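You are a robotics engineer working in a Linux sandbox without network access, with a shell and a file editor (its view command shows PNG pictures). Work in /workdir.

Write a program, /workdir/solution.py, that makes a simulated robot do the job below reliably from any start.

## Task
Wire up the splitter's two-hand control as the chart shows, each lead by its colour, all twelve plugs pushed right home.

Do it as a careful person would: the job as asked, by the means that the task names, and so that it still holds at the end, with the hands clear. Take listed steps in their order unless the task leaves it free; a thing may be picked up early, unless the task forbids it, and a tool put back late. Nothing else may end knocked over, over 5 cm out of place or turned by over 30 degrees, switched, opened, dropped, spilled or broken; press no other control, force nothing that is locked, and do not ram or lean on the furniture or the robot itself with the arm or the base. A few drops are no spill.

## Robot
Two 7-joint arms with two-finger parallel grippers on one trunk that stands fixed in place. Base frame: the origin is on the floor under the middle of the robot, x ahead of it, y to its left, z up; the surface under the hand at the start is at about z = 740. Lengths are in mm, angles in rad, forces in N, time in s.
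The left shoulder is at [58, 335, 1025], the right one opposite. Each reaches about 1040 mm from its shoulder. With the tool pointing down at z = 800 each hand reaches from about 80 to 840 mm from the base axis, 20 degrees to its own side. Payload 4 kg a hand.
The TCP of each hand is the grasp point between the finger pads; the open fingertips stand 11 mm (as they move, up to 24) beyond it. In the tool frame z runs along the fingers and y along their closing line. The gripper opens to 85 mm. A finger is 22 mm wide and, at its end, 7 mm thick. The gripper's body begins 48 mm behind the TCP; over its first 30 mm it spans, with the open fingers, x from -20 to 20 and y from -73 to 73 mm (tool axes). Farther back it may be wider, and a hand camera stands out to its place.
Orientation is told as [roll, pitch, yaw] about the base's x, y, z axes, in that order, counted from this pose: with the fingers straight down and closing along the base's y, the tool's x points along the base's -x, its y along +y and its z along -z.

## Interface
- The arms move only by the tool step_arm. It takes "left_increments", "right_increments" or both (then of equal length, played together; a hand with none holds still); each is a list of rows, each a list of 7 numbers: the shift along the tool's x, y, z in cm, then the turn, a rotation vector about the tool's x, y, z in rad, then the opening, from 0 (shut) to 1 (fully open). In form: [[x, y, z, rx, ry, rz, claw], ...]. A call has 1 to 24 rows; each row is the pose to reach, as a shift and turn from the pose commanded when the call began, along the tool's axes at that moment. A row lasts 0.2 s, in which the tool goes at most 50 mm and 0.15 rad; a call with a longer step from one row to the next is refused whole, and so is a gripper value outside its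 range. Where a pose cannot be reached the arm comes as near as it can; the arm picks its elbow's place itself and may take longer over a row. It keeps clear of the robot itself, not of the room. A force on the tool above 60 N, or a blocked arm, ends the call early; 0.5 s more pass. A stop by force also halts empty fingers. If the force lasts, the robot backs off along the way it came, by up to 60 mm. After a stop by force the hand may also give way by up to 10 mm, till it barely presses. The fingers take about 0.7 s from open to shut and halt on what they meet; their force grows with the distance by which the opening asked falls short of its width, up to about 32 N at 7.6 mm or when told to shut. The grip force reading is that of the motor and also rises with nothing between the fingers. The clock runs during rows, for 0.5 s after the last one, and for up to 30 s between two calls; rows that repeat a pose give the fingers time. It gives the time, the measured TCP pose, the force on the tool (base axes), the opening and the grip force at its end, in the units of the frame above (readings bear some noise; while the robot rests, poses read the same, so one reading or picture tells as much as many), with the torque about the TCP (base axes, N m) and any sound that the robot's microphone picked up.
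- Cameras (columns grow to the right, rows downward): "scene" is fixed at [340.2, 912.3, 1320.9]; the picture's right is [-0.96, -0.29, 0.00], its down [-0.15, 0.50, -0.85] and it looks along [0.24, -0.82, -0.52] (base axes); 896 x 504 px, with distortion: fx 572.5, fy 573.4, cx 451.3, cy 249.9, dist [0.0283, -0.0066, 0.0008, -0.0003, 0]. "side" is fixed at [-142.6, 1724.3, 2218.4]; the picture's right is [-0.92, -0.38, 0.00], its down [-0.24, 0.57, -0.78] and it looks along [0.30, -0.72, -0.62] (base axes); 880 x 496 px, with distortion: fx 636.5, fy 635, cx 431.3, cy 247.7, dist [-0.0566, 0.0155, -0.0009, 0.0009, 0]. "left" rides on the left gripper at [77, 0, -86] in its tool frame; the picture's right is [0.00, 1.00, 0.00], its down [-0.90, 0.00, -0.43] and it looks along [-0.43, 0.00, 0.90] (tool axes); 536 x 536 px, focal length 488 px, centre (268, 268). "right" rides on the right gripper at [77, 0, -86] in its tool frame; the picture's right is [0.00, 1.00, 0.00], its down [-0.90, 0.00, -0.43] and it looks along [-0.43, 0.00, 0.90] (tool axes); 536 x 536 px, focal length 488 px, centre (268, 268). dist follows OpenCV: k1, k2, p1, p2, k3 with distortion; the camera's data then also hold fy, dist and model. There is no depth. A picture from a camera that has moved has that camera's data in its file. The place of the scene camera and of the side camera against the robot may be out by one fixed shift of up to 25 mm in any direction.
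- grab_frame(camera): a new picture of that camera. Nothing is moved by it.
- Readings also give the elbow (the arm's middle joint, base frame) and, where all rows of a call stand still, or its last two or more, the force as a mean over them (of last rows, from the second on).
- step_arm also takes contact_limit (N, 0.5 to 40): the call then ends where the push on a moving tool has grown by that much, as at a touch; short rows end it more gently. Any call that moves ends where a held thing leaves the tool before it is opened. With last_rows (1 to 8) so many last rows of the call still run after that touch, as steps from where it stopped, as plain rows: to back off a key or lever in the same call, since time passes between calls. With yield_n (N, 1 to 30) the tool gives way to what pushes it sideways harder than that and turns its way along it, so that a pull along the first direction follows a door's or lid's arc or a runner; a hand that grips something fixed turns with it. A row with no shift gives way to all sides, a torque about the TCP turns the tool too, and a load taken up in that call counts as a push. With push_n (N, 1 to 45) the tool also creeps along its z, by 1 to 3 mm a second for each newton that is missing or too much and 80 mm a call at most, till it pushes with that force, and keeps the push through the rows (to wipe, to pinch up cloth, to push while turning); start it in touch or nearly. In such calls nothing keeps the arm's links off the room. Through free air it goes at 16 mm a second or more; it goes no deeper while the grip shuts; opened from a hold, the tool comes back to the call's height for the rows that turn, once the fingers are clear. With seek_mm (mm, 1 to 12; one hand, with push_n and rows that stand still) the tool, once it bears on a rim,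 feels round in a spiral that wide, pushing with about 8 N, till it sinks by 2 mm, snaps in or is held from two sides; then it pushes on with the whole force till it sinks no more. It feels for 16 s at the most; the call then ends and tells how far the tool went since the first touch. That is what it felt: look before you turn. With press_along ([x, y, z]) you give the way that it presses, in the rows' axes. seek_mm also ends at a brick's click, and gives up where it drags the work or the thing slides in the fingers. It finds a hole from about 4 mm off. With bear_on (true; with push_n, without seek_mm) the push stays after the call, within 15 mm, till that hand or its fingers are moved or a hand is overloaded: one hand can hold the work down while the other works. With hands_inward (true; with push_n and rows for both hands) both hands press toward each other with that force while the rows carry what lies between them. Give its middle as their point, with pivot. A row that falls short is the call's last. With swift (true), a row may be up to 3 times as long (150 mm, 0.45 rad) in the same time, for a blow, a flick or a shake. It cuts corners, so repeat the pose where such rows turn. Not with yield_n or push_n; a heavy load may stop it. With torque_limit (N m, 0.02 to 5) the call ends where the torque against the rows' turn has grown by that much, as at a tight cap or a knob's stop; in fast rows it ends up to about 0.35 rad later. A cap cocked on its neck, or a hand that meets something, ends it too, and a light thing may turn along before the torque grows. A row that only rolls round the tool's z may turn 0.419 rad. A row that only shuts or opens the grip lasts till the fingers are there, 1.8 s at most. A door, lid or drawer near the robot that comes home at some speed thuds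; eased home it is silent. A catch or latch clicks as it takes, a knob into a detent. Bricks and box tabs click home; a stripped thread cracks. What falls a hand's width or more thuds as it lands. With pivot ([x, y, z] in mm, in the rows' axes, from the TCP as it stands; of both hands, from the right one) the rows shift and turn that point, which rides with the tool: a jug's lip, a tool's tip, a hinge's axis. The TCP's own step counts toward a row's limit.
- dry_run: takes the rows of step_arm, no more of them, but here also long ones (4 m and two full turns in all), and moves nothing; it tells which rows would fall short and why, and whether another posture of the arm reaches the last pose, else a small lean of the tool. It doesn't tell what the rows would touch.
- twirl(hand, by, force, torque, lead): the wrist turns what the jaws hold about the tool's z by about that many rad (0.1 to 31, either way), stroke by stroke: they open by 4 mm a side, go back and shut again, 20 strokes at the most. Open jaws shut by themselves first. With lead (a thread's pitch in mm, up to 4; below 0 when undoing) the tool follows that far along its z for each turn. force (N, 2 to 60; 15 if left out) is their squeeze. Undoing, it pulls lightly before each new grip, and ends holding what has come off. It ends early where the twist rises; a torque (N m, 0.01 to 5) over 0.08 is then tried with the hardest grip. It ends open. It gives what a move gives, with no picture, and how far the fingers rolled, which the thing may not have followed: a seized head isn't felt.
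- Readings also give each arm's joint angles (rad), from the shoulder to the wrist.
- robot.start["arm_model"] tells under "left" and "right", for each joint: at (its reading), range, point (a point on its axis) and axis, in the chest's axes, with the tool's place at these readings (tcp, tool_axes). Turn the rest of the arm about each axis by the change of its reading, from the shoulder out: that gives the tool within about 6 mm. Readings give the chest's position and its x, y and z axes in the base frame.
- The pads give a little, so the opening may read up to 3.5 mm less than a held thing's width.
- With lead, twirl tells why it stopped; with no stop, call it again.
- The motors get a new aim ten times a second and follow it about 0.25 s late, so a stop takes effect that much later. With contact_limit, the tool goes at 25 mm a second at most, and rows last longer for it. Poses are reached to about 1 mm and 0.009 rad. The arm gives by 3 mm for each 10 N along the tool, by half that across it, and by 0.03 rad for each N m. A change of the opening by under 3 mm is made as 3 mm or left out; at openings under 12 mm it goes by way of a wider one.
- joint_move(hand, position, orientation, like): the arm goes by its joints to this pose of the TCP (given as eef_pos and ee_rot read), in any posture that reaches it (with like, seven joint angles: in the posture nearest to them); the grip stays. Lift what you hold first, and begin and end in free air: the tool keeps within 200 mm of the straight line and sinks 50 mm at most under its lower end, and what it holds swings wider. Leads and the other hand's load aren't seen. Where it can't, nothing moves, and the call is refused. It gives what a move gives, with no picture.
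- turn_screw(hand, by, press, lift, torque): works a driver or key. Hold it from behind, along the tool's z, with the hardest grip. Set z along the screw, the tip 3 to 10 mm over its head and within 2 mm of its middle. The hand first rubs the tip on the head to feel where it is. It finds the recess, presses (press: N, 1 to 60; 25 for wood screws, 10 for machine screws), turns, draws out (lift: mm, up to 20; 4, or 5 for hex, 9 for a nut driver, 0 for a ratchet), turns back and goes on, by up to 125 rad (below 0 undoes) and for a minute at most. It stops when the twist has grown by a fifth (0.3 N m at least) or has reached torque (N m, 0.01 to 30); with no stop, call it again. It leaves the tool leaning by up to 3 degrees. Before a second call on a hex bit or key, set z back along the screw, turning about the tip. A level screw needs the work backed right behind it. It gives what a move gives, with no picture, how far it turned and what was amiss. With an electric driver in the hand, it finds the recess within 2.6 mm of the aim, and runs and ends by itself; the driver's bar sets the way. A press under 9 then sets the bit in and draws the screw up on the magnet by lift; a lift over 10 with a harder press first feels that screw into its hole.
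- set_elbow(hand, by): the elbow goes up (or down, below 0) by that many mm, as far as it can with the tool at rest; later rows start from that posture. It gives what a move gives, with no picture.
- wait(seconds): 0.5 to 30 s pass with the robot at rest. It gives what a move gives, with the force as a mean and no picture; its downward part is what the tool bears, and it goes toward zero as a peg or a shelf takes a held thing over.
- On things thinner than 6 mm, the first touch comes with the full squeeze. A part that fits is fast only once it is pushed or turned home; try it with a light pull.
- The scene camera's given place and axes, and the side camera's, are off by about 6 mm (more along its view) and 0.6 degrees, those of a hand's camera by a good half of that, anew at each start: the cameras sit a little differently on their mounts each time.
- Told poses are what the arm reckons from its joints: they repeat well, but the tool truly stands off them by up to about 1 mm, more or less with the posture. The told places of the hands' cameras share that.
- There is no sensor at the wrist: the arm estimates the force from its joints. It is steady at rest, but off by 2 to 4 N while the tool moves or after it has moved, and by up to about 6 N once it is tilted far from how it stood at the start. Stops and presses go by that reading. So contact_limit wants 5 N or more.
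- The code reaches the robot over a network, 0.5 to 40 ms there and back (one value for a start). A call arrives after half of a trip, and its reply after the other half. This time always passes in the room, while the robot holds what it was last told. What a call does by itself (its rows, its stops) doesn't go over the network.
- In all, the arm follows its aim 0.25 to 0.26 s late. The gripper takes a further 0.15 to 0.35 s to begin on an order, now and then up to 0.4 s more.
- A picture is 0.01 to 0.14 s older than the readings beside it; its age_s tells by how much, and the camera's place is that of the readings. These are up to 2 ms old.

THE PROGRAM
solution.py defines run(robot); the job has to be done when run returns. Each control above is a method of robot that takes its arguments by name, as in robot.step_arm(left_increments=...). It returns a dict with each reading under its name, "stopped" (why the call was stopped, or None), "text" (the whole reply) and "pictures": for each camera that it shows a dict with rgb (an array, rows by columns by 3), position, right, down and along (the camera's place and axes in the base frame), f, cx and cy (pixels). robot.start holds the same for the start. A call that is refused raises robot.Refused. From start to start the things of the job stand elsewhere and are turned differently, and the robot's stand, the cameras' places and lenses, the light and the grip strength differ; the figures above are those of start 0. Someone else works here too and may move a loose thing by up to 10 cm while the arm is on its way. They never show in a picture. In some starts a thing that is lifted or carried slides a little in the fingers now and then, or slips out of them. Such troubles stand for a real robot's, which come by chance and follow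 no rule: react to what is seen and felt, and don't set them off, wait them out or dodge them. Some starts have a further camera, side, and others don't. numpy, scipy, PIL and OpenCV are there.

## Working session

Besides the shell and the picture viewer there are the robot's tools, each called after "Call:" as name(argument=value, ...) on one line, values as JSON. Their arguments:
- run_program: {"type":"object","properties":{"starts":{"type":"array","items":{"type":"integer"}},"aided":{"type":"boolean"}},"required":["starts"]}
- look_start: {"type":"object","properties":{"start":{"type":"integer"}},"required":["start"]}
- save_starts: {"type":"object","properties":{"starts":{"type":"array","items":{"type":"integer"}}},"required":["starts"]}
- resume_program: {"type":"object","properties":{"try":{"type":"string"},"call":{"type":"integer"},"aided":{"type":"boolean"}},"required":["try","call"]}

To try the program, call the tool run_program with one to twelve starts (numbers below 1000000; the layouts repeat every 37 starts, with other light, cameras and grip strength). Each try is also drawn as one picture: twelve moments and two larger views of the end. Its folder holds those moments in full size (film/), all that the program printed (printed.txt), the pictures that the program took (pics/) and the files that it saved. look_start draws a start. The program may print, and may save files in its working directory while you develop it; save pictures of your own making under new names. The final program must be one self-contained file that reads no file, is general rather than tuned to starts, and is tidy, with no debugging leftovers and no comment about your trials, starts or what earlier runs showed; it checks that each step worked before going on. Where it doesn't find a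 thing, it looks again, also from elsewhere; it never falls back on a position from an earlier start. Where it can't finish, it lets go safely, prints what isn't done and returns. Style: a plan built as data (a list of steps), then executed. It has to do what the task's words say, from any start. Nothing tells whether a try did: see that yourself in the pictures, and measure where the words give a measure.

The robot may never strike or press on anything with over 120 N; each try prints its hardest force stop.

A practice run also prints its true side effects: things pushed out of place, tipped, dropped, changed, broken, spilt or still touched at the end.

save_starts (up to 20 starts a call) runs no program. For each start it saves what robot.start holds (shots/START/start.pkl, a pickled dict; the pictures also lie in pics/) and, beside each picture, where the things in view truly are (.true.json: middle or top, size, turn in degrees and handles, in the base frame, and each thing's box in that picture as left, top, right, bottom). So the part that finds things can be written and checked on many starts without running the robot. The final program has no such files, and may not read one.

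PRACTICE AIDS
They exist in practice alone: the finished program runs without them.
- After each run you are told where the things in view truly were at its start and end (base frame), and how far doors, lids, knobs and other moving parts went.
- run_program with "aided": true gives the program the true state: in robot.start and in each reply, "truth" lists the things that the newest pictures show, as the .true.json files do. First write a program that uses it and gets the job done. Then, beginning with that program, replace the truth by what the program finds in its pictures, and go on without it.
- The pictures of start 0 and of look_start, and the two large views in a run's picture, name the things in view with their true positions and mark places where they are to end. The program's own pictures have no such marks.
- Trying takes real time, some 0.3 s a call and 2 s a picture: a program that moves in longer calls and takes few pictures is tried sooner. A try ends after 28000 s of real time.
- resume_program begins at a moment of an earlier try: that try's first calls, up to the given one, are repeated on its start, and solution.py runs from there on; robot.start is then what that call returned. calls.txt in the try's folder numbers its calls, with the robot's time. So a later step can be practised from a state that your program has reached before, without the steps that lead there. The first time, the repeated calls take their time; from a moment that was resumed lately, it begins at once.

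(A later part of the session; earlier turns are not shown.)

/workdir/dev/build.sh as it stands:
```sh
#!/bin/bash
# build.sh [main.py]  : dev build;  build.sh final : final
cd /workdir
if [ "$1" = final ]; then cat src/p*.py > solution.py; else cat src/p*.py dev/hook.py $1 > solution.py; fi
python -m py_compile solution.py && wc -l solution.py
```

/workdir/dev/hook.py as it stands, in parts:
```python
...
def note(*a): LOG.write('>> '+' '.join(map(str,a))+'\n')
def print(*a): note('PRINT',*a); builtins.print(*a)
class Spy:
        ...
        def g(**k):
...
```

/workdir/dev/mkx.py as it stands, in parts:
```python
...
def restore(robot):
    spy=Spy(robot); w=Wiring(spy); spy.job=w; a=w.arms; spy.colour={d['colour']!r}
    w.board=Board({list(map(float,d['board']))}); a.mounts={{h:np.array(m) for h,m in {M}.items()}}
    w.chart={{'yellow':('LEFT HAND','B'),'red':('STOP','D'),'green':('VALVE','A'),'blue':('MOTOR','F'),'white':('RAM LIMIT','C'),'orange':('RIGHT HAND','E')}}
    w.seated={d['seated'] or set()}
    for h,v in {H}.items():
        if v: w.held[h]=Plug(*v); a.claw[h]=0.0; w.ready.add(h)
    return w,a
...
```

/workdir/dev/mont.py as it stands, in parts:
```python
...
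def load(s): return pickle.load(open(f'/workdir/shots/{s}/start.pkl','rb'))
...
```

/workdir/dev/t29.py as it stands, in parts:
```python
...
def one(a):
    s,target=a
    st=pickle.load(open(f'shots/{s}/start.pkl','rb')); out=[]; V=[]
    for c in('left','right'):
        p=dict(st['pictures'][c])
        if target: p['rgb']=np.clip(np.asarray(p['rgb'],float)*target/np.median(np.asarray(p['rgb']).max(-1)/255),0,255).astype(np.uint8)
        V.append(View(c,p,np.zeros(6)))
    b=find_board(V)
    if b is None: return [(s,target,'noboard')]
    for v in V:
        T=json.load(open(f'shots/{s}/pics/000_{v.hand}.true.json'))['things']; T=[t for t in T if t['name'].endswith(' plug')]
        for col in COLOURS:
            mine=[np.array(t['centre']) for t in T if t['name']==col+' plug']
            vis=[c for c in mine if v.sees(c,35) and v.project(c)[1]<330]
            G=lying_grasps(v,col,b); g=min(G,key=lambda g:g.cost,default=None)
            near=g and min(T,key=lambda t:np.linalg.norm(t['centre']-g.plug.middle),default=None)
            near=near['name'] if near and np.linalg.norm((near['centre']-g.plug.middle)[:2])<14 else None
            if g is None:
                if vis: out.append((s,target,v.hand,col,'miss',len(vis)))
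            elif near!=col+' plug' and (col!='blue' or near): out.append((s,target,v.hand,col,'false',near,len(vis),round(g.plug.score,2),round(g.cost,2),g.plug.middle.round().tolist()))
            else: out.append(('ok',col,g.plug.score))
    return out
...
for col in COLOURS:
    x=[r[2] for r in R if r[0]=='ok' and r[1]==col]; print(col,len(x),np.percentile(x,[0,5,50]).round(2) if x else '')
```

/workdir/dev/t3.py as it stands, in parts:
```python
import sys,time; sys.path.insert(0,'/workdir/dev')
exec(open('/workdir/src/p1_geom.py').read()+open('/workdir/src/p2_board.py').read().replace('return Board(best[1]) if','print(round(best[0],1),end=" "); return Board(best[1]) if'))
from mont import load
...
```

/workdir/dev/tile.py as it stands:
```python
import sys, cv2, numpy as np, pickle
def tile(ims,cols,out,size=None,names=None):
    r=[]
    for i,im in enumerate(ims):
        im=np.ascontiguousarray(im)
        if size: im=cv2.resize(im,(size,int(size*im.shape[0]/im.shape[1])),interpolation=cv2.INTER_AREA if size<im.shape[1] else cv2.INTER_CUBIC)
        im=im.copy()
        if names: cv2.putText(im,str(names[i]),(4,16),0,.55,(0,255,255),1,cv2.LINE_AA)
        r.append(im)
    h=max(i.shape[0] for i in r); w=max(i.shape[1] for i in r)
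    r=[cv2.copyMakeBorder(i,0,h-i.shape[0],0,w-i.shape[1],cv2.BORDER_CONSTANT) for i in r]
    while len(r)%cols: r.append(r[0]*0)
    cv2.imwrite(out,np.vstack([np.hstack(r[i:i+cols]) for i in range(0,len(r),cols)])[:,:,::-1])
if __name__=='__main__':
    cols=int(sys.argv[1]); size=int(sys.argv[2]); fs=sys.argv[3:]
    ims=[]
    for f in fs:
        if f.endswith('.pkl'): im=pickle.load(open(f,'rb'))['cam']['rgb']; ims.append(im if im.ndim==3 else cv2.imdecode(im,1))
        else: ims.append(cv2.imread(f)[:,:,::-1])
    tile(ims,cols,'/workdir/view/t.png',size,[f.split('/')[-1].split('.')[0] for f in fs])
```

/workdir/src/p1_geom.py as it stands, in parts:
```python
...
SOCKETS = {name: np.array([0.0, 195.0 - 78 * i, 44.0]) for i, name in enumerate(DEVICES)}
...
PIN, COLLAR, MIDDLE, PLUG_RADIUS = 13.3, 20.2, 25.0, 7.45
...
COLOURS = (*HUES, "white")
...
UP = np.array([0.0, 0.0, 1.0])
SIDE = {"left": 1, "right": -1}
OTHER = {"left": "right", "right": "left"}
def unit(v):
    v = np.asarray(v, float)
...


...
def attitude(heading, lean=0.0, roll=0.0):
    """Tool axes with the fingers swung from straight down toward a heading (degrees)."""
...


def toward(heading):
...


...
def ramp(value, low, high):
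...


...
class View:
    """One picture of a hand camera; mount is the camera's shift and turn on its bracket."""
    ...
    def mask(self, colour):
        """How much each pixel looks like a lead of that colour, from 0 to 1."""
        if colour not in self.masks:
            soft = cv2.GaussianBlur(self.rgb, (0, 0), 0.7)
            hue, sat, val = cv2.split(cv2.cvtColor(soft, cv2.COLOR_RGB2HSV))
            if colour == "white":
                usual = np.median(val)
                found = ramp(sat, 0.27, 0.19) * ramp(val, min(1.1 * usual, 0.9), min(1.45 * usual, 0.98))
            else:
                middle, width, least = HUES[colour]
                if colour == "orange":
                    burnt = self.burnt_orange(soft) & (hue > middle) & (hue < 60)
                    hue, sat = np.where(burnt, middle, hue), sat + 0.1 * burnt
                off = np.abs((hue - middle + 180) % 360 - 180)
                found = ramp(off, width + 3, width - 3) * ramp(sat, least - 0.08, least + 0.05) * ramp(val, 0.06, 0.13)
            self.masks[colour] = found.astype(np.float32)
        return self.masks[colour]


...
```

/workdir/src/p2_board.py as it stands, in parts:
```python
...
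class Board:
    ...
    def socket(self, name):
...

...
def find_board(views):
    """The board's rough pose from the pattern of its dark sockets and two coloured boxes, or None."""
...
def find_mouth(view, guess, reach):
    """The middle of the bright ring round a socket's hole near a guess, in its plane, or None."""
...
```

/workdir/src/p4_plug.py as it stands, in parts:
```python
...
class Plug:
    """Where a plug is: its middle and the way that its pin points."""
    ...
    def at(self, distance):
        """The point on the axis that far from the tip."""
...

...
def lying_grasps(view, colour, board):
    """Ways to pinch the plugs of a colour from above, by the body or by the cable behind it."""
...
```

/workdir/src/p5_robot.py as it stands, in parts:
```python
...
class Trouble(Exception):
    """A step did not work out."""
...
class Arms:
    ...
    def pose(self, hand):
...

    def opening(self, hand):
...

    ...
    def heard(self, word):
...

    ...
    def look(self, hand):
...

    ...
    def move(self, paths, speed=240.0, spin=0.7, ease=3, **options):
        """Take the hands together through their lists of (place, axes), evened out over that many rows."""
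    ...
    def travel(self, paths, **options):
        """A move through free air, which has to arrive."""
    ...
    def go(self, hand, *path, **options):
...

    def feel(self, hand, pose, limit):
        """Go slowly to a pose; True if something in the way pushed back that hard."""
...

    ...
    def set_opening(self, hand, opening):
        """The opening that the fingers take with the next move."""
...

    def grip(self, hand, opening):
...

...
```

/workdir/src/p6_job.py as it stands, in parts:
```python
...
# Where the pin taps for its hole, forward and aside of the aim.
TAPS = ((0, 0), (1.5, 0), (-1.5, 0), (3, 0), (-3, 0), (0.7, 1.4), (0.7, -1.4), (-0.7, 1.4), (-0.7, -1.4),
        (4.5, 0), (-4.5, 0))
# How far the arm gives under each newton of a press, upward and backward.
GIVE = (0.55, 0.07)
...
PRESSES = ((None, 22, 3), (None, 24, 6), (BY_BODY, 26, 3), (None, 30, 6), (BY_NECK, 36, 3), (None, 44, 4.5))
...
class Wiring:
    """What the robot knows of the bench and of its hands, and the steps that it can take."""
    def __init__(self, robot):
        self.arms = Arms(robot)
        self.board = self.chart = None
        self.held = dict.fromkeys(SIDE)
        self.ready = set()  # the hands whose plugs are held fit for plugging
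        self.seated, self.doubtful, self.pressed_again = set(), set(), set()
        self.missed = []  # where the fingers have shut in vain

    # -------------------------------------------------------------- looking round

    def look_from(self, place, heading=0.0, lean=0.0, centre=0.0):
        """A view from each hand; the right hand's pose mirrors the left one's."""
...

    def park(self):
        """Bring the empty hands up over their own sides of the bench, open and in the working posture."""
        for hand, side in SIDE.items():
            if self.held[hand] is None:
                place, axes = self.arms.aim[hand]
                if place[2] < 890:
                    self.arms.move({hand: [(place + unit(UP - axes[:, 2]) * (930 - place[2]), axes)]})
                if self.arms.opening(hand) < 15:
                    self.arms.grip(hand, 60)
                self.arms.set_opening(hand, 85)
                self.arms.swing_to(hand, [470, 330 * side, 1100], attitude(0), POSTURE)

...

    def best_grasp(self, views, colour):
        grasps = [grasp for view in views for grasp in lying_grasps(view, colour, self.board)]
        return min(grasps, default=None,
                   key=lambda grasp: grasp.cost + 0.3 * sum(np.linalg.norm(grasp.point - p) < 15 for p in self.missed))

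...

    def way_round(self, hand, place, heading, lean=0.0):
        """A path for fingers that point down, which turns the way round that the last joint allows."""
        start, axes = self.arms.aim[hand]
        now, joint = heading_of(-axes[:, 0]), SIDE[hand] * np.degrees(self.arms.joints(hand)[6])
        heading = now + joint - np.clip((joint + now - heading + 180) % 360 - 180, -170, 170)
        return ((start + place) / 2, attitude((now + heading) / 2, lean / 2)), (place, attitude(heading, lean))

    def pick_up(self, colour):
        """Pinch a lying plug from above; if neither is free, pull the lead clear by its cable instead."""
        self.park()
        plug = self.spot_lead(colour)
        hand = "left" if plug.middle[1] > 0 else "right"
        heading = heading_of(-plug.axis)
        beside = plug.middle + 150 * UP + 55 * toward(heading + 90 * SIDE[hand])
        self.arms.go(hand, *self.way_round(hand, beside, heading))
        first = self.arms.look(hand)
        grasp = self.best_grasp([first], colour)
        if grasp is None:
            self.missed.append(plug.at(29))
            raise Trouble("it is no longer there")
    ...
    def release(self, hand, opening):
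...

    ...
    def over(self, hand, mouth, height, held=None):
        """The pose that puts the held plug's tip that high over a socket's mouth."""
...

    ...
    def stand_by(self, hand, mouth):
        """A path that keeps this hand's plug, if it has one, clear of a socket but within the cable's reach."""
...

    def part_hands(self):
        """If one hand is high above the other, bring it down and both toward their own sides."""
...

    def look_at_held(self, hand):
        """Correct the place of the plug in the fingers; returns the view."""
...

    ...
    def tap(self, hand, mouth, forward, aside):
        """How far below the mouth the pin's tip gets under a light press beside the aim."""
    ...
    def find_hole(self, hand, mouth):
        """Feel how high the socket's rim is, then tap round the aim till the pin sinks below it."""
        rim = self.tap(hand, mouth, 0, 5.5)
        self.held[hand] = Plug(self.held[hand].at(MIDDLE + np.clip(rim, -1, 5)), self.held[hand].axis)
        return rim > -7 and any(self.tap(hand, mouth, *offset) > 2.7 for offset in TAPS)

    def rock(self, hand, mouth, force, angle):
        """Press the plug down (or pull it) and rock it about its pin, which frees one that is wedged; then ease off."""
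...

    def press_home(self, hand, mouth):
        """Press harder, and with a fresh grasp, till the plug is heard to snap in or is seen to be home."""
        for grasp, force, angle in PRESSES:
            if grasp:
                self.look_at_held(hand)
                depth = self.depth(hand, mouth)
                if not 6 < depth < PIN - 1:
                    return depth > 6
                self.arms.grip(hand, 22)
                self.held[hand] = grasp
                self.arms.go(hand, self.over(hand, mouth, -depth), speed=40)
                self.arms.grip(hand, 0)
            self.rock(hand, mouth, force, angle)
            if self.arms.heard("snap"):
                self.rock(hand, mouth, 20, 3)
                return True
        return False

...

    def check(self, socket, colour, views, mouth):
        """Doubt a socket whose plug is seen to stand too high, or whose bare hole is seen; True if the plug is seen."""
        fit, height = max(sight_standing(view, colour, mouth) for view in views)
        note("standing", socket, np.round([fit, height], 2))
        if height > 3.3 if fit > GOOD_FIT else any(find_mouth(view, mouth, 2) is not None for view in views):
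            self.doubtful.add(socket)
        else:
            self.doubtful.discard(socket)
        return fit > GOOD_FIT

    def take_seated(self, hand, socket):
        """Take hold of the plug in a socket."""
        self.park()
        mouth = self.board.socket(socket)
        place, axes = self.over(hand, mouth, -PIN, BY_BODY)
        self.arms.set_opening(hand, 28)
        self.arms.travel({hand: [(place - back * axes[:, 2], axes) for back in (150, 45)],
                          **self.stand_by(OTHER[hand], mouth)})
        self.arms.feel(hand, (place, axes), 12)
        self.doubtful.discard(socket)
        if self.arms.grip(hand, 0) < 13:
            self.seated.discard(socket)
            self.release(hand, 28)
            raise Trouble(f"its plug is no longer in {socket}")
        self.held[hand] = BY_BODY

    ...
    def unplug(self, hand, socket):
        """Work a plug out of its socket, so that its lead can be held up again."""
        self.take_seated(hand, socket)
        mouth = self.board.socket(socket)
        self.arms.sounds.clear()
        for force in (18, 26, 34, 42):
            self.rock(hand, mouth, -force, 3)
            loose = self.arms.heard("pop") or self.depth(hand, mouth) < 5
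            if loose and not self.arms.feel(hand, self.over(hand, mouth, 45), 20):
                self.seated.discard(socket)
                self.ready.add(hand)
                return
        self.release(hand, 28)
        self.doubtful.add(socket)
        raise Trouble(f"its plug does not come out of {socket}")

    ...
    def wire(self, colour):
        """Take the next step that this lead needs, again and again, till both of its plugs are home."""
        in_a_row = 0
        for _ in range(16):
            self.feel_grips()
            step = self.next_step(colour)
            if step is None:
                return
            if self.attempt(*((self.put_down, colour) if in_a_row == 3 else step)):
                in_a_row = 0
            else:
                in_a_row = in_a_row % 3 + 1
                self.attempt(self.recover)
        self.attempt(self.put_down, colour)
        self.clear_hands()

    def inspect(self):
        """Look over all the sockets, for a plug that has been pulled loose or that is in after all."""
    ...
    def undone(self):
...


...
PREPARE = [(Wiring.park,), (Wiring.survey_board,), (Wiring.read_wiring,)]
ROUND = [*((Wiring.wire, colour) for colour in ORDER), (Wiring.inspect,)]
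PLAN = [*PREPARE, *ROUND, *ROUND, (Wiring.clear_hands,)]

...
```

View /workdir/view/t.png

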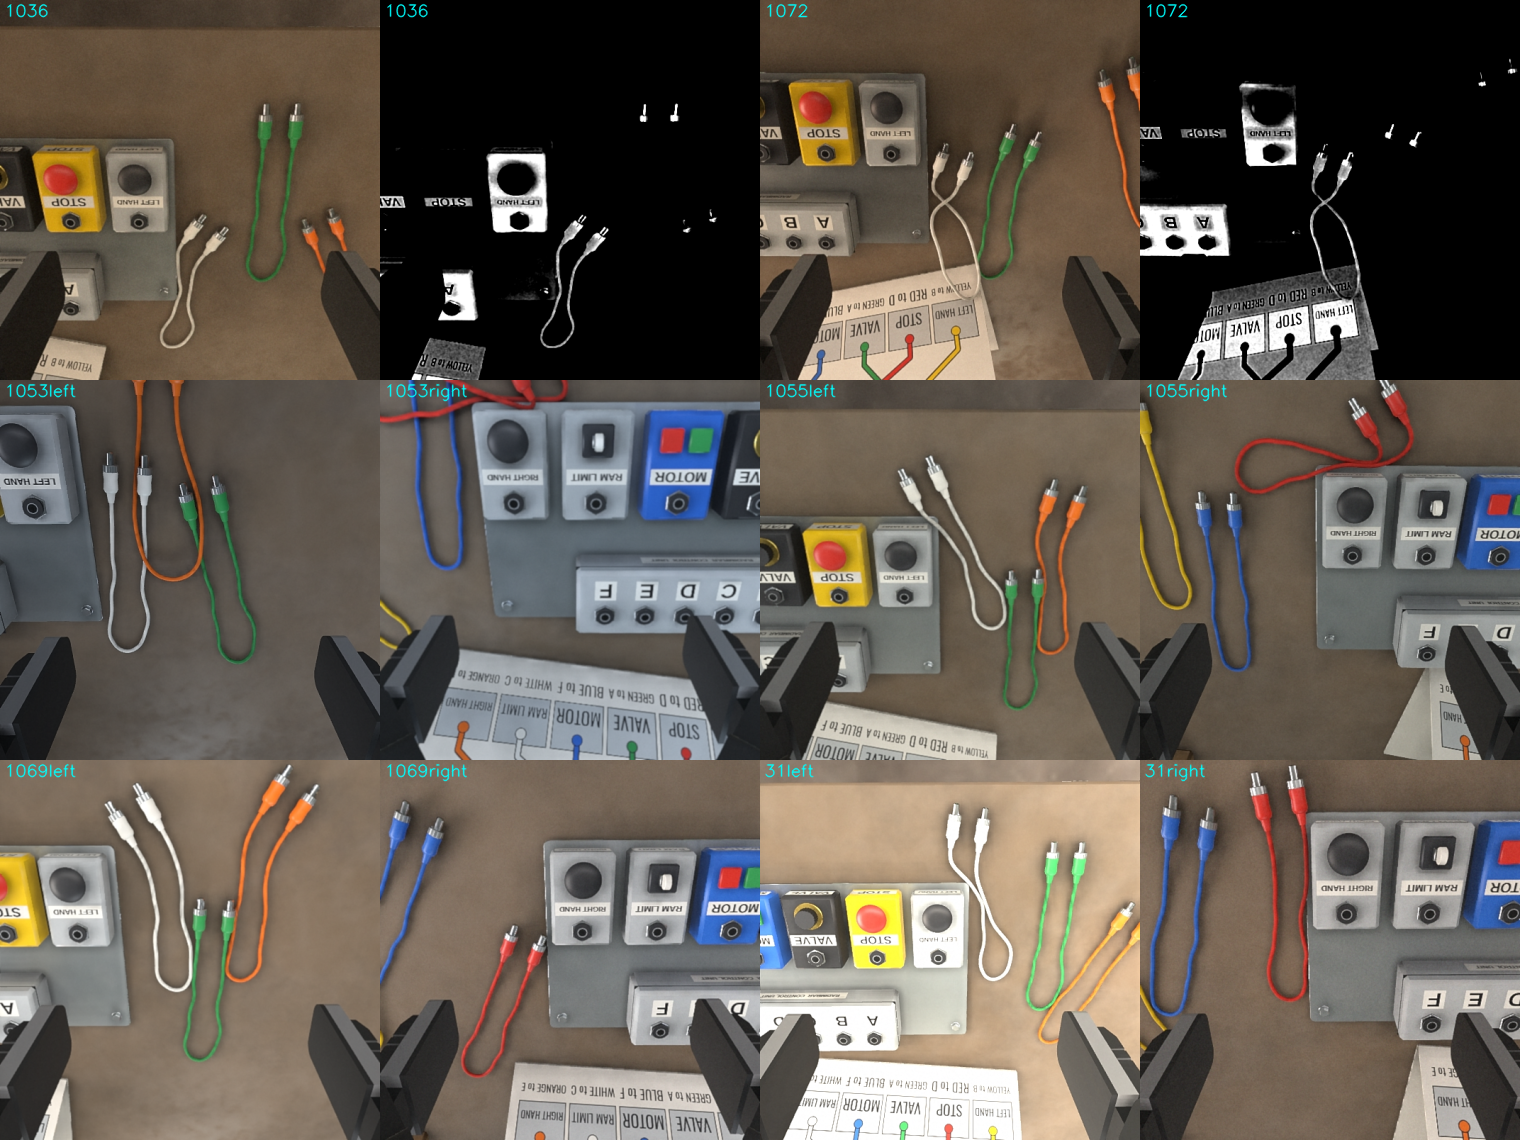

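```bash
cd /workdir; python - <<'E'
p='src/p1_geom.py'; s=open(p).read()
s=s.replace('''                usual = np.median(val)
                found = ramp(sat, 0.27, 0.19) * ramp(val, min(1.1 * usual, 0.9), min(1.45 * usual, 0.98))
''','''                usual, pale = np.median(val), np.clip(np.percentile(sat, 60) - 0.08, 0.23, 0.36)
                found = ramp(sat, pale + 0.04, pale - 0.04) * ramp(val, min(1.1 * usual, 0.9), min(1.45 * usual, 0.98))
''')
open(p,'w').write(s)
p='dev/t29.py'; s=open(p).read()
s=s.replace("for col in COLOURS:\n            mine","for col in (sys.argv[2:] or COLOURS):\n            mine")
s=s.replace("    b=find_board(V)\n","    b=find_board([View(c,st['pictures'][c],np.zeros(6)) for c in SIDE])\n")
s=s.replace("else: out.append(('ok',col,g.plug.score))","else: out.append(('ok',col,max(g.plug.score for g in G),s))")
s=s.replace("if x else '')","if x else '',sorted((round(float(r[2]),2),r[3]) for r in R if r[0]=='ok' and r[1]==col)[:5])")
open(p,'w').write(s)
E
time python dev/t29.py "[(s,0) for s in list(range(40))+list(range(1000,1080))]" white | grep -v noboard;  python dev/t29.py "[(s,0.8) for s in range(1000,1016)]" | grep -v noboard
```

```text
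1038 0 right white false None 0 1.65 1.13 [554.0, 3.0, 787.0]
red 0  []
orange 0  []
yellow 0  []
green 0  []
blue 0  []
white 103 [1.71 1.93 2.04] [(1.71, 1022), (1.82, 18), (1.86, 1045), (1.86, 1067), (1.91, 1048)]
1000 0.8 left yellow false orange plug 0 1.97 2.07 [423.0, 368.0, 749.0]
1001 0.8 left yellow false orange plug 0 2.04 1.64 [447.0, 287.0, 748.0]
1002 0.8 left yellow false orange plug 0 2.02 2.05 [429.0, 406.0, 747.0]
1003 0.8 left yellow false orange plug 0 1.98 0.93 [430.0, 409.0, 749.0]
1005 0.8 left yellow false orange plug 0 1.92 2.08 [473.0, 483.0, 747.0]
1006 0.8 left yellow false orange plug 0 1.99 2.08 [456.0, 516.0, 748.0]
1012 0.8 left yellow false orange plug 0 2.02 2.06 [422.0, 298.0, 748.0]
1014 0.8 left yellow false orange plug 0 2.17 2.08 [532.0, 404.0, 748.0]
1015 0.8 left yellow false orange plug 0 2.07 2.06 [548.0, 386.0, 748.0]
red 16 [1.75 1.78 1.93] [(1.75, 1011), (1.79, 1006), (1.82, 1010), (1.9, 1013), (1.9, 1015)]
orange 8 [1.97 1.98 2.04] [(1.97, 1000), (1.99, 1005), (2.02, 1001), (2.03, 1002), (2.05, 1012)]
yellow 0  []
green 16 [2.04 2.06 2.15] [(2.04, 1010), (2.07, 1014), (2.08, 1003), (2.08, 1005), (2.11, 1011)]
blue 11 [1.84 1.86 1.95] [(1.84, 1010), (1.88, 1005), (1.9, 1002), (1.91, 1015), (1.93, 1003)]
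white 14 [1.74 1.78 1.91] [(1.74, 1012), (1.8, 1014), (1.84, 1006), (1.87, 1008), (1.87, 1010)]
real	2m1.425s
user	3m47.611s
sys	0m8.150s
```

```bash
cd /workdir; python - <<'E'
p='src/p6_job.py'; s=open(p).read()
old=s[s.index('    def best_grasp(self'):s.index('    def way_round(')]
new='''    def grasp_cost(self, grasp):
        return grasp.cost + 0.3 * sum(np.linalg.norm(grasp.point - point) < 15 for point in self.missed)

    def best_grasp(self, views, colour):
        grasps = [grasp for view in views for grasp in lying_grasps(view, colour, self.board)]
        return min(grasps, default=None, key=self.grasp_cost)

    def spot_lead(self, colour):
        """The plug with the best grasp that is seen from high above the bench; a poor one is the last resort."""
        found = []
        for x, y in ((470, 330), (450, 500), (400, 130), (560, 300), (380, 330)):
            grasp = self.best_grasp(self.look_from([x, y, 1100]), colour)
            if grasp and grasp.cost < 0.8:
                return grasp.plug
            found += [grasp] if grasp else []
        if not found:
            raise Trouble("it was not found")
        return min(found, key=self.grasp_cost).plug

'''
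s=s.replace(old,new); open(p,'w').write(s)
E
cat dev/mkx.py; sed -n 445,450p runs/024_start20/calls.txt | cut -c1-150
```

```text
# mkx.py RUN PIC BODY : dev build that restores the job's state from a saved picture and runs BODY
import sys,pickle,glob,numpy as np,subprocess
run,n,body=sys.argv[1:4]; fs=sorted(glob.glob(f'runs/{run}/p*.pkl')); d=pickle.load(open([f for f in fs if int(f.split('/p')[-1][:4])<=int(n)][-1],'rb'))
M={}
for f in fs[10:]:
    e=pickle.load(open(f,'rb')); M[e['hand']]=list(map(float,e['mount']))
    if len(M)==2: break
H={h:v and [list(map(float,x)) for x in v] for h,v in d['held'].items()}
open('/tmp/m_x.py','w').write(f'''
def restore(robot):
    spy=Spy(robot); w=Wiring(spy); spy.job=w; a=w.arms; spy.colour={d['colour']!r}
    w.board=Board({list(map(float,d['board']))}); a.mounts={{h:np.array(m) for h,m in {M}.items()}}
    w.chart={{'yellow':('LEFT HAND','B'),'red':('STOP','D'),'green':('VALVE','A'),'blue':('MOTOR','F'),'white':('RAM LIMIT','C'),'orange':('RIGHT HAND','E')}}
    w.seated={d['seated'] or set()}
    for h,v in {H}.items():
        if v: w.held[h]=Plug(*v); a.claw[h]=0.0; w.ready.add(h)
    return w,a
'''+open(body).read())
subprocess.run(['dev/build.sh','/tmp/m_x.py'])
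445 788.3 s step_arm
446 790.1 s step_arm
447 791.8 s step_arm
448 791.8 s grab_frame
449 793.4 s step_arm
450 795.0 s wait
```

```bash
cd /workdir; cat > /tmp/b1.py <<'E'
def shot(robot,name):
    for c in('scene','side'):
        try: cv2.imwrite(f'x_{name}_{c}.png',np.asarray(robot.grab_frame(camera=c)['pictures'][c]['rgb'])[:,:,::-1])
        except robot.Refused: pass
def run(robot):
    w,a=restore(robot); h='right'; shot(robot,'0'); start=a.aim[h]
    r=a.feel(h,(np.array([490,start[0][1]-200,1020]),attitude(25,20)),12); print('out',r,a.pose(h)[0],a.state[h+'_wrist_force']); shot(robot,'1'); a.look(h)
    a.move({h:[start]},speed=60)
    r=a.feel(h,(start[0]+220*UP,start[1]),12); print('up',r,a.pose(h)[0],a.state[h+'_wrist_force']); shot(robot,'2'); a.look(h)
E
python dev/mkx.py 024_start20 448 /tmp/b1.py
```

```text
1282 solution.py
```

Call:
resume_program(try="024_start20", call=448, aided=true)

```text
start 20: the program ran to its end; ended at 808 s after 12 calls; force stops 0; side effects: hc yellow a is still touched; picture: runs/029_start20/film.png
truly, at the start (base frame, mm): green lead middle [719.0, 301.0, 744.0]; green plug middle [593.0, 318.0, 747.0], turned -94.0 degrees; green plug middle [592.0, 286.0, 747.0], turned -88.0 degrees; yellow lead middle [712.0, -440.0, 743.0]; yellow plug middle [598.0, -496.0, 747.0], turned -56.0 degrees; yellow plug middle [617.0, -524.0, 747.0], turned -56.0 degrees; white lead middle [583.0, 259.0, 743.0]; white plug middle [457.0, 237.0, 747.0], turned -52.0 degrees; white plug middle [478.0, 211.0, 747.0], turned -52.0 degrees; red lead middle [678.0, -343.0, 743.0]; red plug middle [575.0, -296.0, 747.0], turned -74.0 degrees; red plug middle [584.0, -329.0, 747.0], turned -74.0 degrees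; orange lead middle [680.0, 361.0, 746.0]; orange plug middle [568.0, 421.0, 747.0], turned -114.0 degrees; orange plug middle [557.0, 392.0, 747.0], turned -111.0 degrees; blue lead middle [591.0, -313.0, 746.0]
truly, at the end (base frame, mm): green lead middle [604.0, 39.0, 811.0]; green plug middle [699.0, 55.0, 812.0], turned 0.0 degrees; green plug middle [582.0, -11.0, 796.0], turned -91.0 degrees; yellow lead middle [673.0, 153.0, 890.0]; yellow plug middle [583.0, 227.0, 934.0], turned -171.0 degrees; yellow plug middle [699.0, 13.0, 812.0], turned -13.0 degrees; white lead middle [632.0, -111.0, 812.0]; white plug middle [582.0, -167.0, 796.0], turned -36.0 degrees; white plug middle [699.0, -29.0, 812.0], turned -95.0 degrees; red lead middle [639.0, -37.0, 889.0]; red plug middle [582.0, 66.0, 796.0], turned 58.0 degrees; red plug middle [698.0, -71.0, 812.0], turned -92.0 degrees; orange lead middle [609.0, 276.0, 745.0]; orange plug middle [561.0, 393.0, 747.0], turned 18.0 degrees; orange plug middle [541.0, 378.0, 749.0], turned 40.0 degrees; blue lead middle [659.0, -161.0, 803.0]
out True [634.9 -36.8 899.3] [1.5, 0.5, -5.3]
up False [ 665.    -4.3 1102.4] [1.5, -0.3, -2.9]
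```

```bash
cd /workdir; ls runs/029_start20; cat runs/029_start20/log.txt | cut -c1-230; python dev/tile.py 3 600 runs/029_start20/x_?_scene.png runs/029_start20/p*.pkl
```

```text
calls.txt
film
film.png
log.txt
p0002_right.pkl
p0006_right.pkl
pics
printed.txt
solution.py
x_0_scene.png
x_0_side.png
x_1_scene.png
x_1_side.png
x_2_scene.png
x_2_side.png
#1 feel t=795/1536 r [635,-37,899] F[2,0,-5] op27.5 j[-0.2,1.1,-1.3,1.5,-1.7,-1.1,-0.9] e1235 stopped in row 13 (right hand): the force on the tool changed by as much as was asked; the commanded pose now  
>> PRINT out True [634.9 -36.8 899.3] [1.5, 0.5, -5.3]
#2 pic right  [583,227,934]t1 [699,13,812]t0 lerr[1.1,0.3,-1.1]t-2
#3  t=797/1545 r [666,-6,882] F[-1,-1,-1] op28.5 j[-0.0,1.1,-1.2,1.4,-1.7,-1.0,-0.9] e1218  
#4 feel t=803/1552 r [665,-5,1000] F[-1,-1,-3] op28.5 j[-0.0,1.0,-1.4,1.2,-1.8,-1.2,-0.8] e1263  
#5 feel t=807/1558 r [665,-4,1102] F[2,0,-3] op28.5 j[0.0,0.9,-1.4,1.0,-2.0,-1.4,-0.6] e1296  
>> PRINT up False [ 665.    -4.3 1102.4] [1.5, -0.3, -2.9]
#6 pic right  [583,227,934]t1 [699,13,812]t0 lerr[1.2,0.3,-1.0]t-2
```

View /workdir/view/t.png

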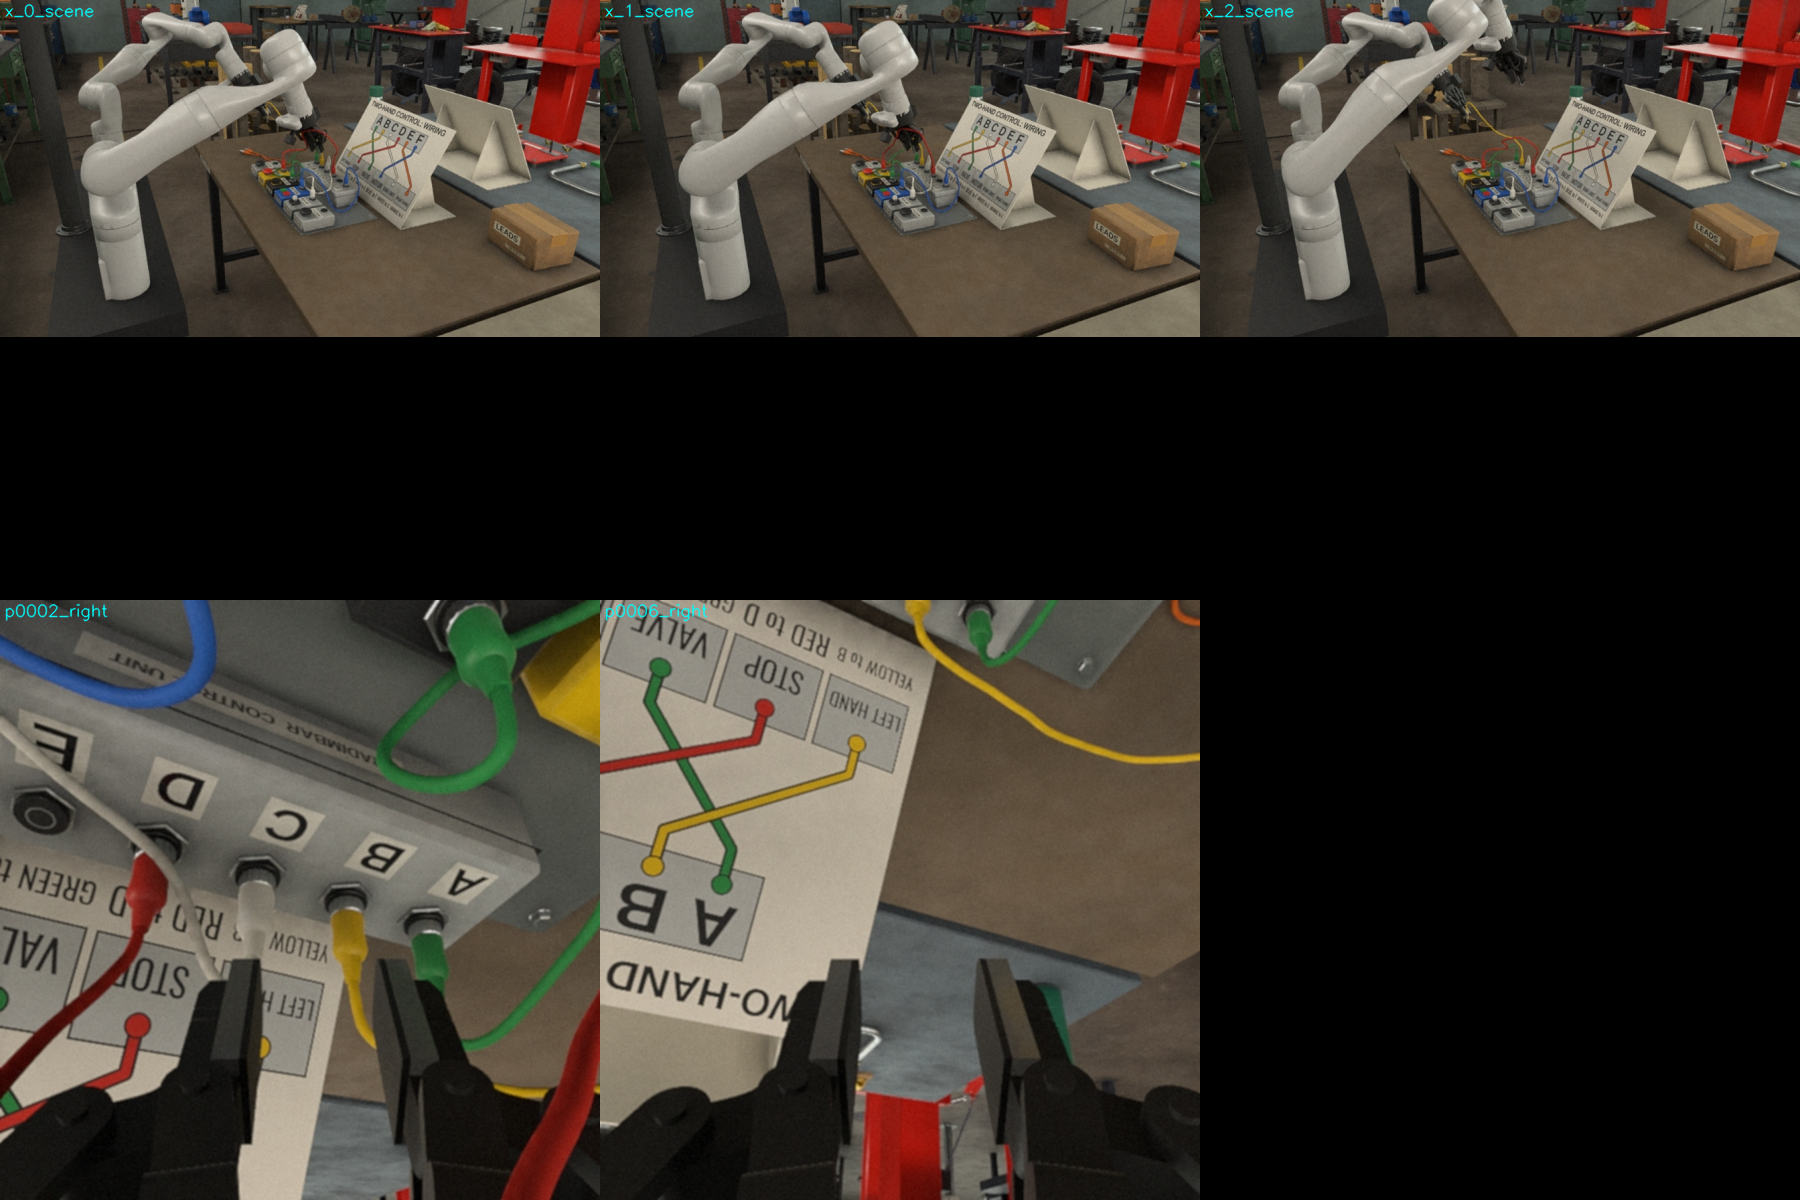

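```bash
cd /workdir; python - <<'E'
import cv2,numpy as np
ims=[cv2.resize(cv2.imread(f'runs/029_start20/x_{k}_scene.png')[140:330,370:560],None,fx=2.6,fy=2.6,interpolation=cv2.INTER_CUBIC) for k in range(3)]
cv2.imwrite('view/t.png',np.hstack(ims))
E
```

```text
(no output)
```

View /workdir/view/t.png

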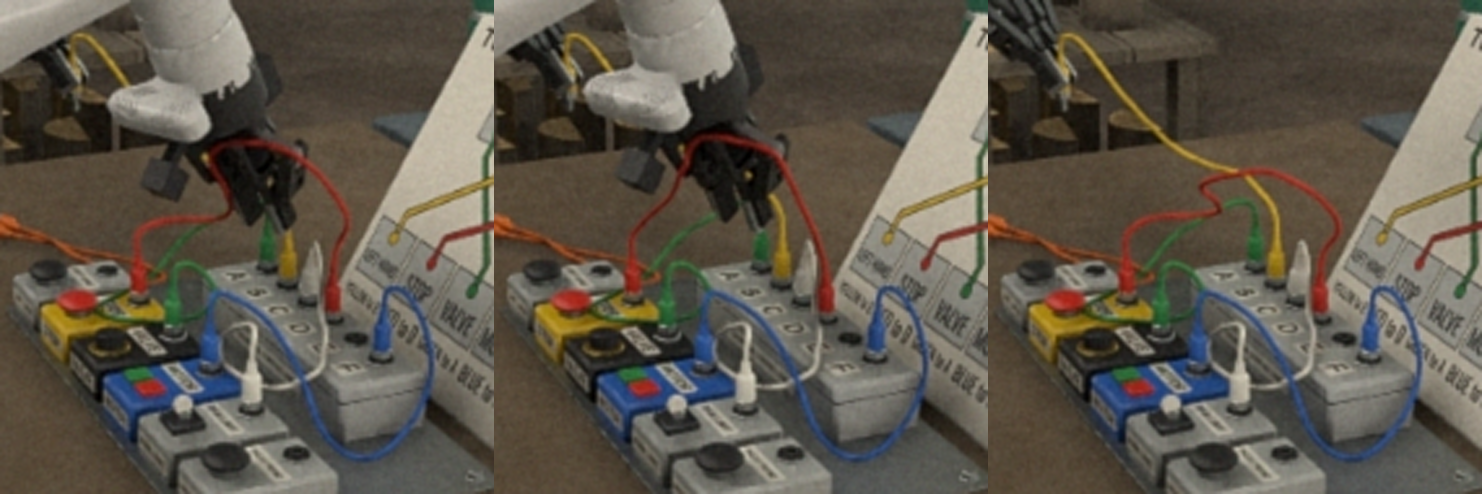

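```bash
cd /workdir; python - <<'E'
import pickle,glob,numpy as np
from collections import defaultdict
T=defaultdict(dict)
for f in sorted(glob.glob('runs/02[24]*/p*.pkl')):
    d=pickle.load(open(f,'rb'))
    if 'look_from' in d['tag']:
        for t in d['truth'] or []:
            if t['name'].endswith(' lead') and 'top_z' in t: c=t['name'].split()[0]; r=f.split('/')[1]; T[c][r]=max(T[c].get(r,0),t['top_z'])
for c,v in T.items(): print(c,sorted(int(x) for x in v.values()))
E
```

```text
green [857, 857, 857, 857, 857, 857, 857, 857, 857, 857, 857, 859, 859, 859, 859, 859, 860, 863]
yellow [859, 859, 859, 859, 859, 859, 859, 859, 860, 861, 862, 862, 862, 868, 868, 874, 875, 875]
white [858, 859, 860, 860, 860, 860, 860, 861, 869, 875, 875, 876, 884, 887, 887, 889, 900, 918]
red [857, 859, 859, 860, 860, 860, 860, 861, 864, 864, 865, 871, 873, 875, 882, 882, 926, 940]
orange [747, 859, 859, 859, 859, 859, 859, 859, 859, 859, 859, 861, 863, 873, 874, 877, 877, 890]
blue [858, 858, 858, 858, 858, 858, 858, 858, 859, 859, 860, 860, 860, 860, 860, 860, 861, 865]
```

```bash
cd /workdir; python - <<'E'
p='src/p6_job.py'; s=open(p).read()
def rep(a,b,n=1):
    global s
    assert s.count(a)==n,(a,s.count(a)); s=s.replace(a,b)
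rep('''TAPS = ((0, 0), (1.5, 0), (-1.5, 0), (3, 0), (-3, 0), (0.7, 1.4), (0.7, -1.4), (-0.7, 1.4), (-0.7, -1.4),
        (4.5, 0), (-4.5, 0))
''','''TAPS = ((0, 0.2), (1.8, 0.2), (-1.8, 0.2), (0.9, 1.7), (0.9, -1.3), (-0.9, 1.7), (-0.9, -1.3), (3.5, 0.2), (-3.5, 0.2),
        (2.7, 1.7), (2.7, -1.3), (-2.7, 1.7), (-2.7, -1.3))
# No cable that is plugged in arches as high as this.
ABOVE_CABLES = 1020.0
''')
rep('''        self.missed = []  # where the fingers have shut in vain
''','''        self.missed = []  # where the fingers have shut in vain
        self.balked = dict.fromkeys(SOCKETS, 0)  # how often a plug has not gone into each socket
        self.inspected = False
''')
rep('''    def park(self):
''','''    def rise(self, hand):
        """Draw an empty hand up out of the cables, gently, and by another way if one of them holds it."""
        start, axes = self.arms.aim[hand]
        ways = (UP, unit(UP - 3 * axes[:, 2]), UP + 0.5 * axes[:, 1], UP - 0.5 * axes[:, 1])
        for limit, way in product((12, 30), ways):
            if not self.arms.feel(hand, (start + way * (ABOVE_CABLES - start[2]) / max(way[2], 0.7), axes), limit):
                return
            self.arms.move({hand: [(start, axes)]}, speed=60)
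            self.arms.set_opening(hand, min(self.arms.opening(hand), 18))

    def park(self):
''')
rep('''                place, axes = self.arms.aim[hand]
                if place[2] < 890:
                    self.arms.move({hand: [(place + unit(UP - axes[:, 2]) * (930 - place[2]), axes)]})
                if self.arms.opening(hand) < 15:
''','''                if self.arms.aim[hand][0][2] < 900:
                    self.rise(hand)
                if self.arms.opening(hand) < 15:
''')
rep('''        rim = self.tap(hand, mouth, 0, 5.5)
        self.held[hand] = Plug(self.held[hand].at(MIDDLE + np.clip(rim, -1, 5)), self.held[hand].axis)
        return rim > -7 and any(self.tap(hand, mouth, *offset) > 2.7 for offset in TAPS)
''','''        rim, held = self.tap(hand, mouth, 0, 5.5), self.held[hand]
        # The camera misjudges along its slanting line of sight, so a rim that is lower also lies farther ahead.
        ahead = np.clip(rim - 1.2, -1.5, 2.7) * np.cross(held.axis, [0, 1, 0])
        self.held[hand] = Plug(held.at(MIDDLE + np.clip(rim, -1, 5)) - ahead, held.axis)
        return rim > -7 and any(self.tap(hand, mouth, *offset) > 2.7 for offset in TAPS)
''')
old=s[s.index('    def press_home(self'):s.index('    def check(self')]
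new='''    def press_home(self, hand, mouth, presses):
        """Press harder, and with a fresh grasp, till the plug is heard to snap in."""
        for grasp, force, angle in presses:
            if grasp:
                self.look_at_held(hand)
                depth = self.depth(hand, mouth)
                if not 6 < depth < PIN + 1:
                    return False
                self.arms.grip(hand, 22)
                self.held[hand] = grasp
                self.arms.go(hand, self.over(hand, mouth, -depth), speed=40)
                self.arms.grip(hand, 0)
            self.rock(hand, mouth, force, angle)
            if self.arms.heard("snap"):
                self.rock(hand, mouth, 20, 3)
                return True
        return False

    def sweep(self, hand, mouth, reach):
        """Come down before or behind a socket and wipe across it, to push aside a cable that lies in the way."""
        offset = reach * toward(self.board.heading)
        self.arms.go(hand, *(self.over(hand, mouth + side * offset, z) for side, z in ((1, 35), (1, 2.5), (-1, 2.5))),
                     speed=40)

    def plug_in(self, hand, socket, colour):
        """Push this hand's plug home, while the other hand keeps its plug within the cable's reach."""
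        mouth, balked = self.board.socket(socket), self.balked[socket]
        self.part_hands()
        self.arms.travel({hand: [self.over(hand, mouth, z) for z in (160, 35)], **self.stand_by(OTHER[hand], mouth)})
        seen = find_mouth(self.look_at_held(hand), mouth, 3)
        note(f"mouth {socket} {None if seen is None else (seen - mouth).round(1)}")
        mouth = mouth if seen is None else seen
        if balked:
            self.sweep(hand, mouth, 16 * (-1) ** balked)
        self.arms.go(hand, self.over(hand, mouth, 4), speed=60)
        self.arms.sounds.clear()
        self.ready.discard(hand)
        if not (self.find_hole(hand, mouth) and self.press_home(hand, mouth, PRESSES[:2 + 2 * balked])):
            self.balked[socket] += 1
            self.arms.go(hand, self.over(hand, mouth, 45), speed=40)
            self.arms.go(hand, self.over(hand, mouth, 160))
            raise Trouble(f"its plug did not go into {socket}")
        self.seated.add(socket)
        self.pressed_again.discard(socket)
        self.let_go(hand, socket, colour, mouth)

    def let_go(self, hand, socket, colour, mouth):
        """Leave a plug in its socket and see how it stands."""
        self.release(hand, 28)
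        place, axes = self.arms.aim[hand]
        self.arms.go(hand, (place - 60 * axes[:, 2], axes), speed=100)
        self.check(socket, colour, [self.arms.look(hand)], mouth)
        self.rise(hand)
        self.arms.go(hand, (np.array([490, place[1] + 200 * SIDE[hand], ABOVE_CABLES]), attitude(-25 * SIDE[hand], 20)))

'''
s=s.replace(old,new)
rep('''        self.arms.travel({hand: [(place - back * axes[:, 2], axes) for back in (150, 45)],
''','''        self.arms.travel({hand: [(place - 45 * axes[:, 2] + z * UP, axes) for z in (140, 0)],
''')
rep('''            if loose and not self.arms.feel(hand, self.over(hand, mouth, 45), 20):
                self.seated.discard(socket)
                self.ready.add(hand)
''','''            if loose and not self.arms.feel(hand, self.over(hand, mouth, 45), 20):
                self.seated.discard(socket)
                self.ready.add(hand)
                self.arms.go(hand, self.over(hand, mouth, 120), speed=120)
''')
rep('''            if step is None:
                return
''','''            if step is None:
                return
            self.inspected = False
''')
rep('''        self.park()
        front, centre = self.board.origin[:2]
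        views = [view for back''','''        if self.inspected:
            return
        self.park()
        front, centre = self.board.origin[:2]
        views = [view for back''')
rep('''                    self.doubtful.add(socket)
        self.park()
''','''                    self.doubtful.add(socket)
        self.inspected = True
        self.park()
''')
rep("PLAN = [*PREPARE, *ROUND, *ROUND, (Wiring.clear_hands,)]","# The later rounds find work only where the inspection has found a fault.\nPLAN = [*PREPARE, *ROUND * 3, (Wiring.clear_hands,)]")
open(p,'w').write(s)
E
cat > /tmp/b2.py <<'E'
def run(robot):
    w,a=restore(robot); w.wire('orange'); w.inspect(); print(w.undone(),w.balked)
E
python dev/mkx.py 024_start20 577 /tmp/b2.py
```

```text
1308 solution.py
```

Call:
resume_program(try="024_start20", call=577, aided=true)

```text
start 20: the program ran to its end; ended at 1153 s after 89 calls; force stops 12, the hardest at 76 N; side effects: none; picture: runs/030_start20/film.png
truly, at the start (base frame, mm): green lead middle [719.0, 301.0, 744.0]; green plug middle [593.0, 318.0, 747.0], turned -94.0 degrees; green plug middle [592.0, 286.0, 747.0], turned -88.0 degrees; yellow lead middle [712.0, -440.0, 743.0]; yellow plug middle [598.0, -496.0, 747.0], turned -56.0 degrees; yellow plug middle [617.0, -524.0, 747.0], turned -56.0 degrees; white lead middle [583.0, 259.0, 743.0]; white plug middle [457.0, 237.0, 747.0], turned -52.0 degrees; white plug middle [478.0, 211.0, 747.0], turned -52.0 degrees; red lead middle [678.0, -343.0, 743.0]; red plug middle [575.0, -296.0, 747.0], turned -74.0 degrees; red plug middle [584.0, -329.0, 747.0], turned -74.0 degrees; orange lead middle [680.0, 361.0, 746.0]; orange plug middle [568.0, 421.0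, 747.0], turned -114.0 degrees; orange plug middle [557.0, 392.0, 747.0], turned -111.0 degrees; blue lead middle [591.0, -313.0, 746.0]
truly, at the end (base frame, mm): green lead middle [604.0, 38.0, 812.0]; green plug middle [699.0, 55.0, 812.0], turned 0.0 degrees; green plug middle [582.0, -12.0, 796.0], turned -91.0 degrees; yellow lead middle [687.0, 112.0, 805.0]; yellow plug middle [582.0, 145.0, 796.0], turned -156.0 degrees; yellow plug middle [699.0, 13.0, 812.0], turned -13.0 degrees; white lead middle [634.0, -111.0, 811.0]; white plug middle [582.0, -167.0, 796.0], turned -36.0 degrees; white plug middle [699.0, -29.0, 812.0], turned -95.0 degrees; red lead middle [648.0, -152.0, 806.0]; red plug middle [619.0, -293.0, 755.0], turned -6.0 degrees; red plug middle [699.0, -70.0, 815.0], turned -90.0 degrees; orange lead middle [649.0, -194.0, 810.0]; orange plug middle [699.0, -113.0, 812.0], turned 139.0 degrees; orange plug middle [582.0, -245.0, 796.0], turned -177.0 degrees; blue lead middle [662.0, -162.0, 802.0]
plug_in: its plug did not go into E.
['STOP', 'D'] {'LEFT HAND': 0, 'STOP': 0, 'VALVE': 0, 'MOTOR': 0, 'RAM LIMIT': 0, 'RIGHT HAND': 0, 'A': 0, 'B': 0, 'C': 0, 'D': 0, 'E': 1, 'F': 0}
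```

```bash
cd /workdir; python dev/sum.py runs/030_start20; grep '>>' runs/030_start20/log.txt | grep -v 'standing\|hanging' | head -30; python dev/tile.py 4 400 $(for f in runs/030_start20/p*.pkl; do python -c "
import pickle,sys; d=pickle.load(open('$f','rb')); print('$f') if 'plug_in' in d['tag'] else 0"; done | head -4)
```

```text
runs/030_start20  t=1153/1122 E:1t/9.9/ E:1t/12.3/0.0 RIG:1t/13.2/0.2
  inspect 9 of 12 -0.75 4.25 [('D', 4.25), ('VAL', 1.75), ('MOT', 1.75)]
  #11 >> PRINT plug_in: its plug did not go into E.
  #89 >> PRINT ['STOP', 'D'] {'LEFT HAND': 0, 'STOP': 0, 'VALVE': 0, 'MOTOR': 0, 'RAM LIMIT': 0, 'RIGHT HAND': 0, 'A': 0, 'B': 0, 'C': 0, 'D': 0, 'E': 1, 'F': 0}
>> held [ 1.   1.5 -0. ] 0.96
>> mouth E [-1.   0.5  0. ]
>> tap 0 5.5 3.6
>> tap 0 0.2 5.4
>> rock 22 3 9.0 []
>> rock 24 6 9.9 []
>> PRINT plug_in: its plug did not go into E.
>> held [ 0.5   1.5  -0.05] 1.05
>> mouth E [-1.   0.2  0. ]
>> tap 0 5.5 3.2
>> tap 0 0.2 5.3
>> rock 22 3 12.1 ['snap']
>> rock 20 3 12.3 ['snap']
>> held [ 2.    0.5  -0.05] 1.05
>> mouth RIGHT HAND [-0.8  0.   0. ]
>> tap 0 5.5 2.2
>> tap 0 0.2 6.1
>> rock 22 3 12.8 ['snap']
>> rock 20 3 13.2 ['snap']
>> PRINT ['STOP', 'D'] {'LEFT HAND': 0, 'STOP': 0, 'VALVE': 0, 'MOTOR': 0, 'RAM LIMIT': 0, 'RIGHT HAND': 0, 'A': 0, 'B': 0, 'C': 0, 'D': 0, 'E': 1, 'F': 0}Exception ignored on flushing sys.stdout:
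BrokenPipeError: [Errno 32] Broken pipe
```

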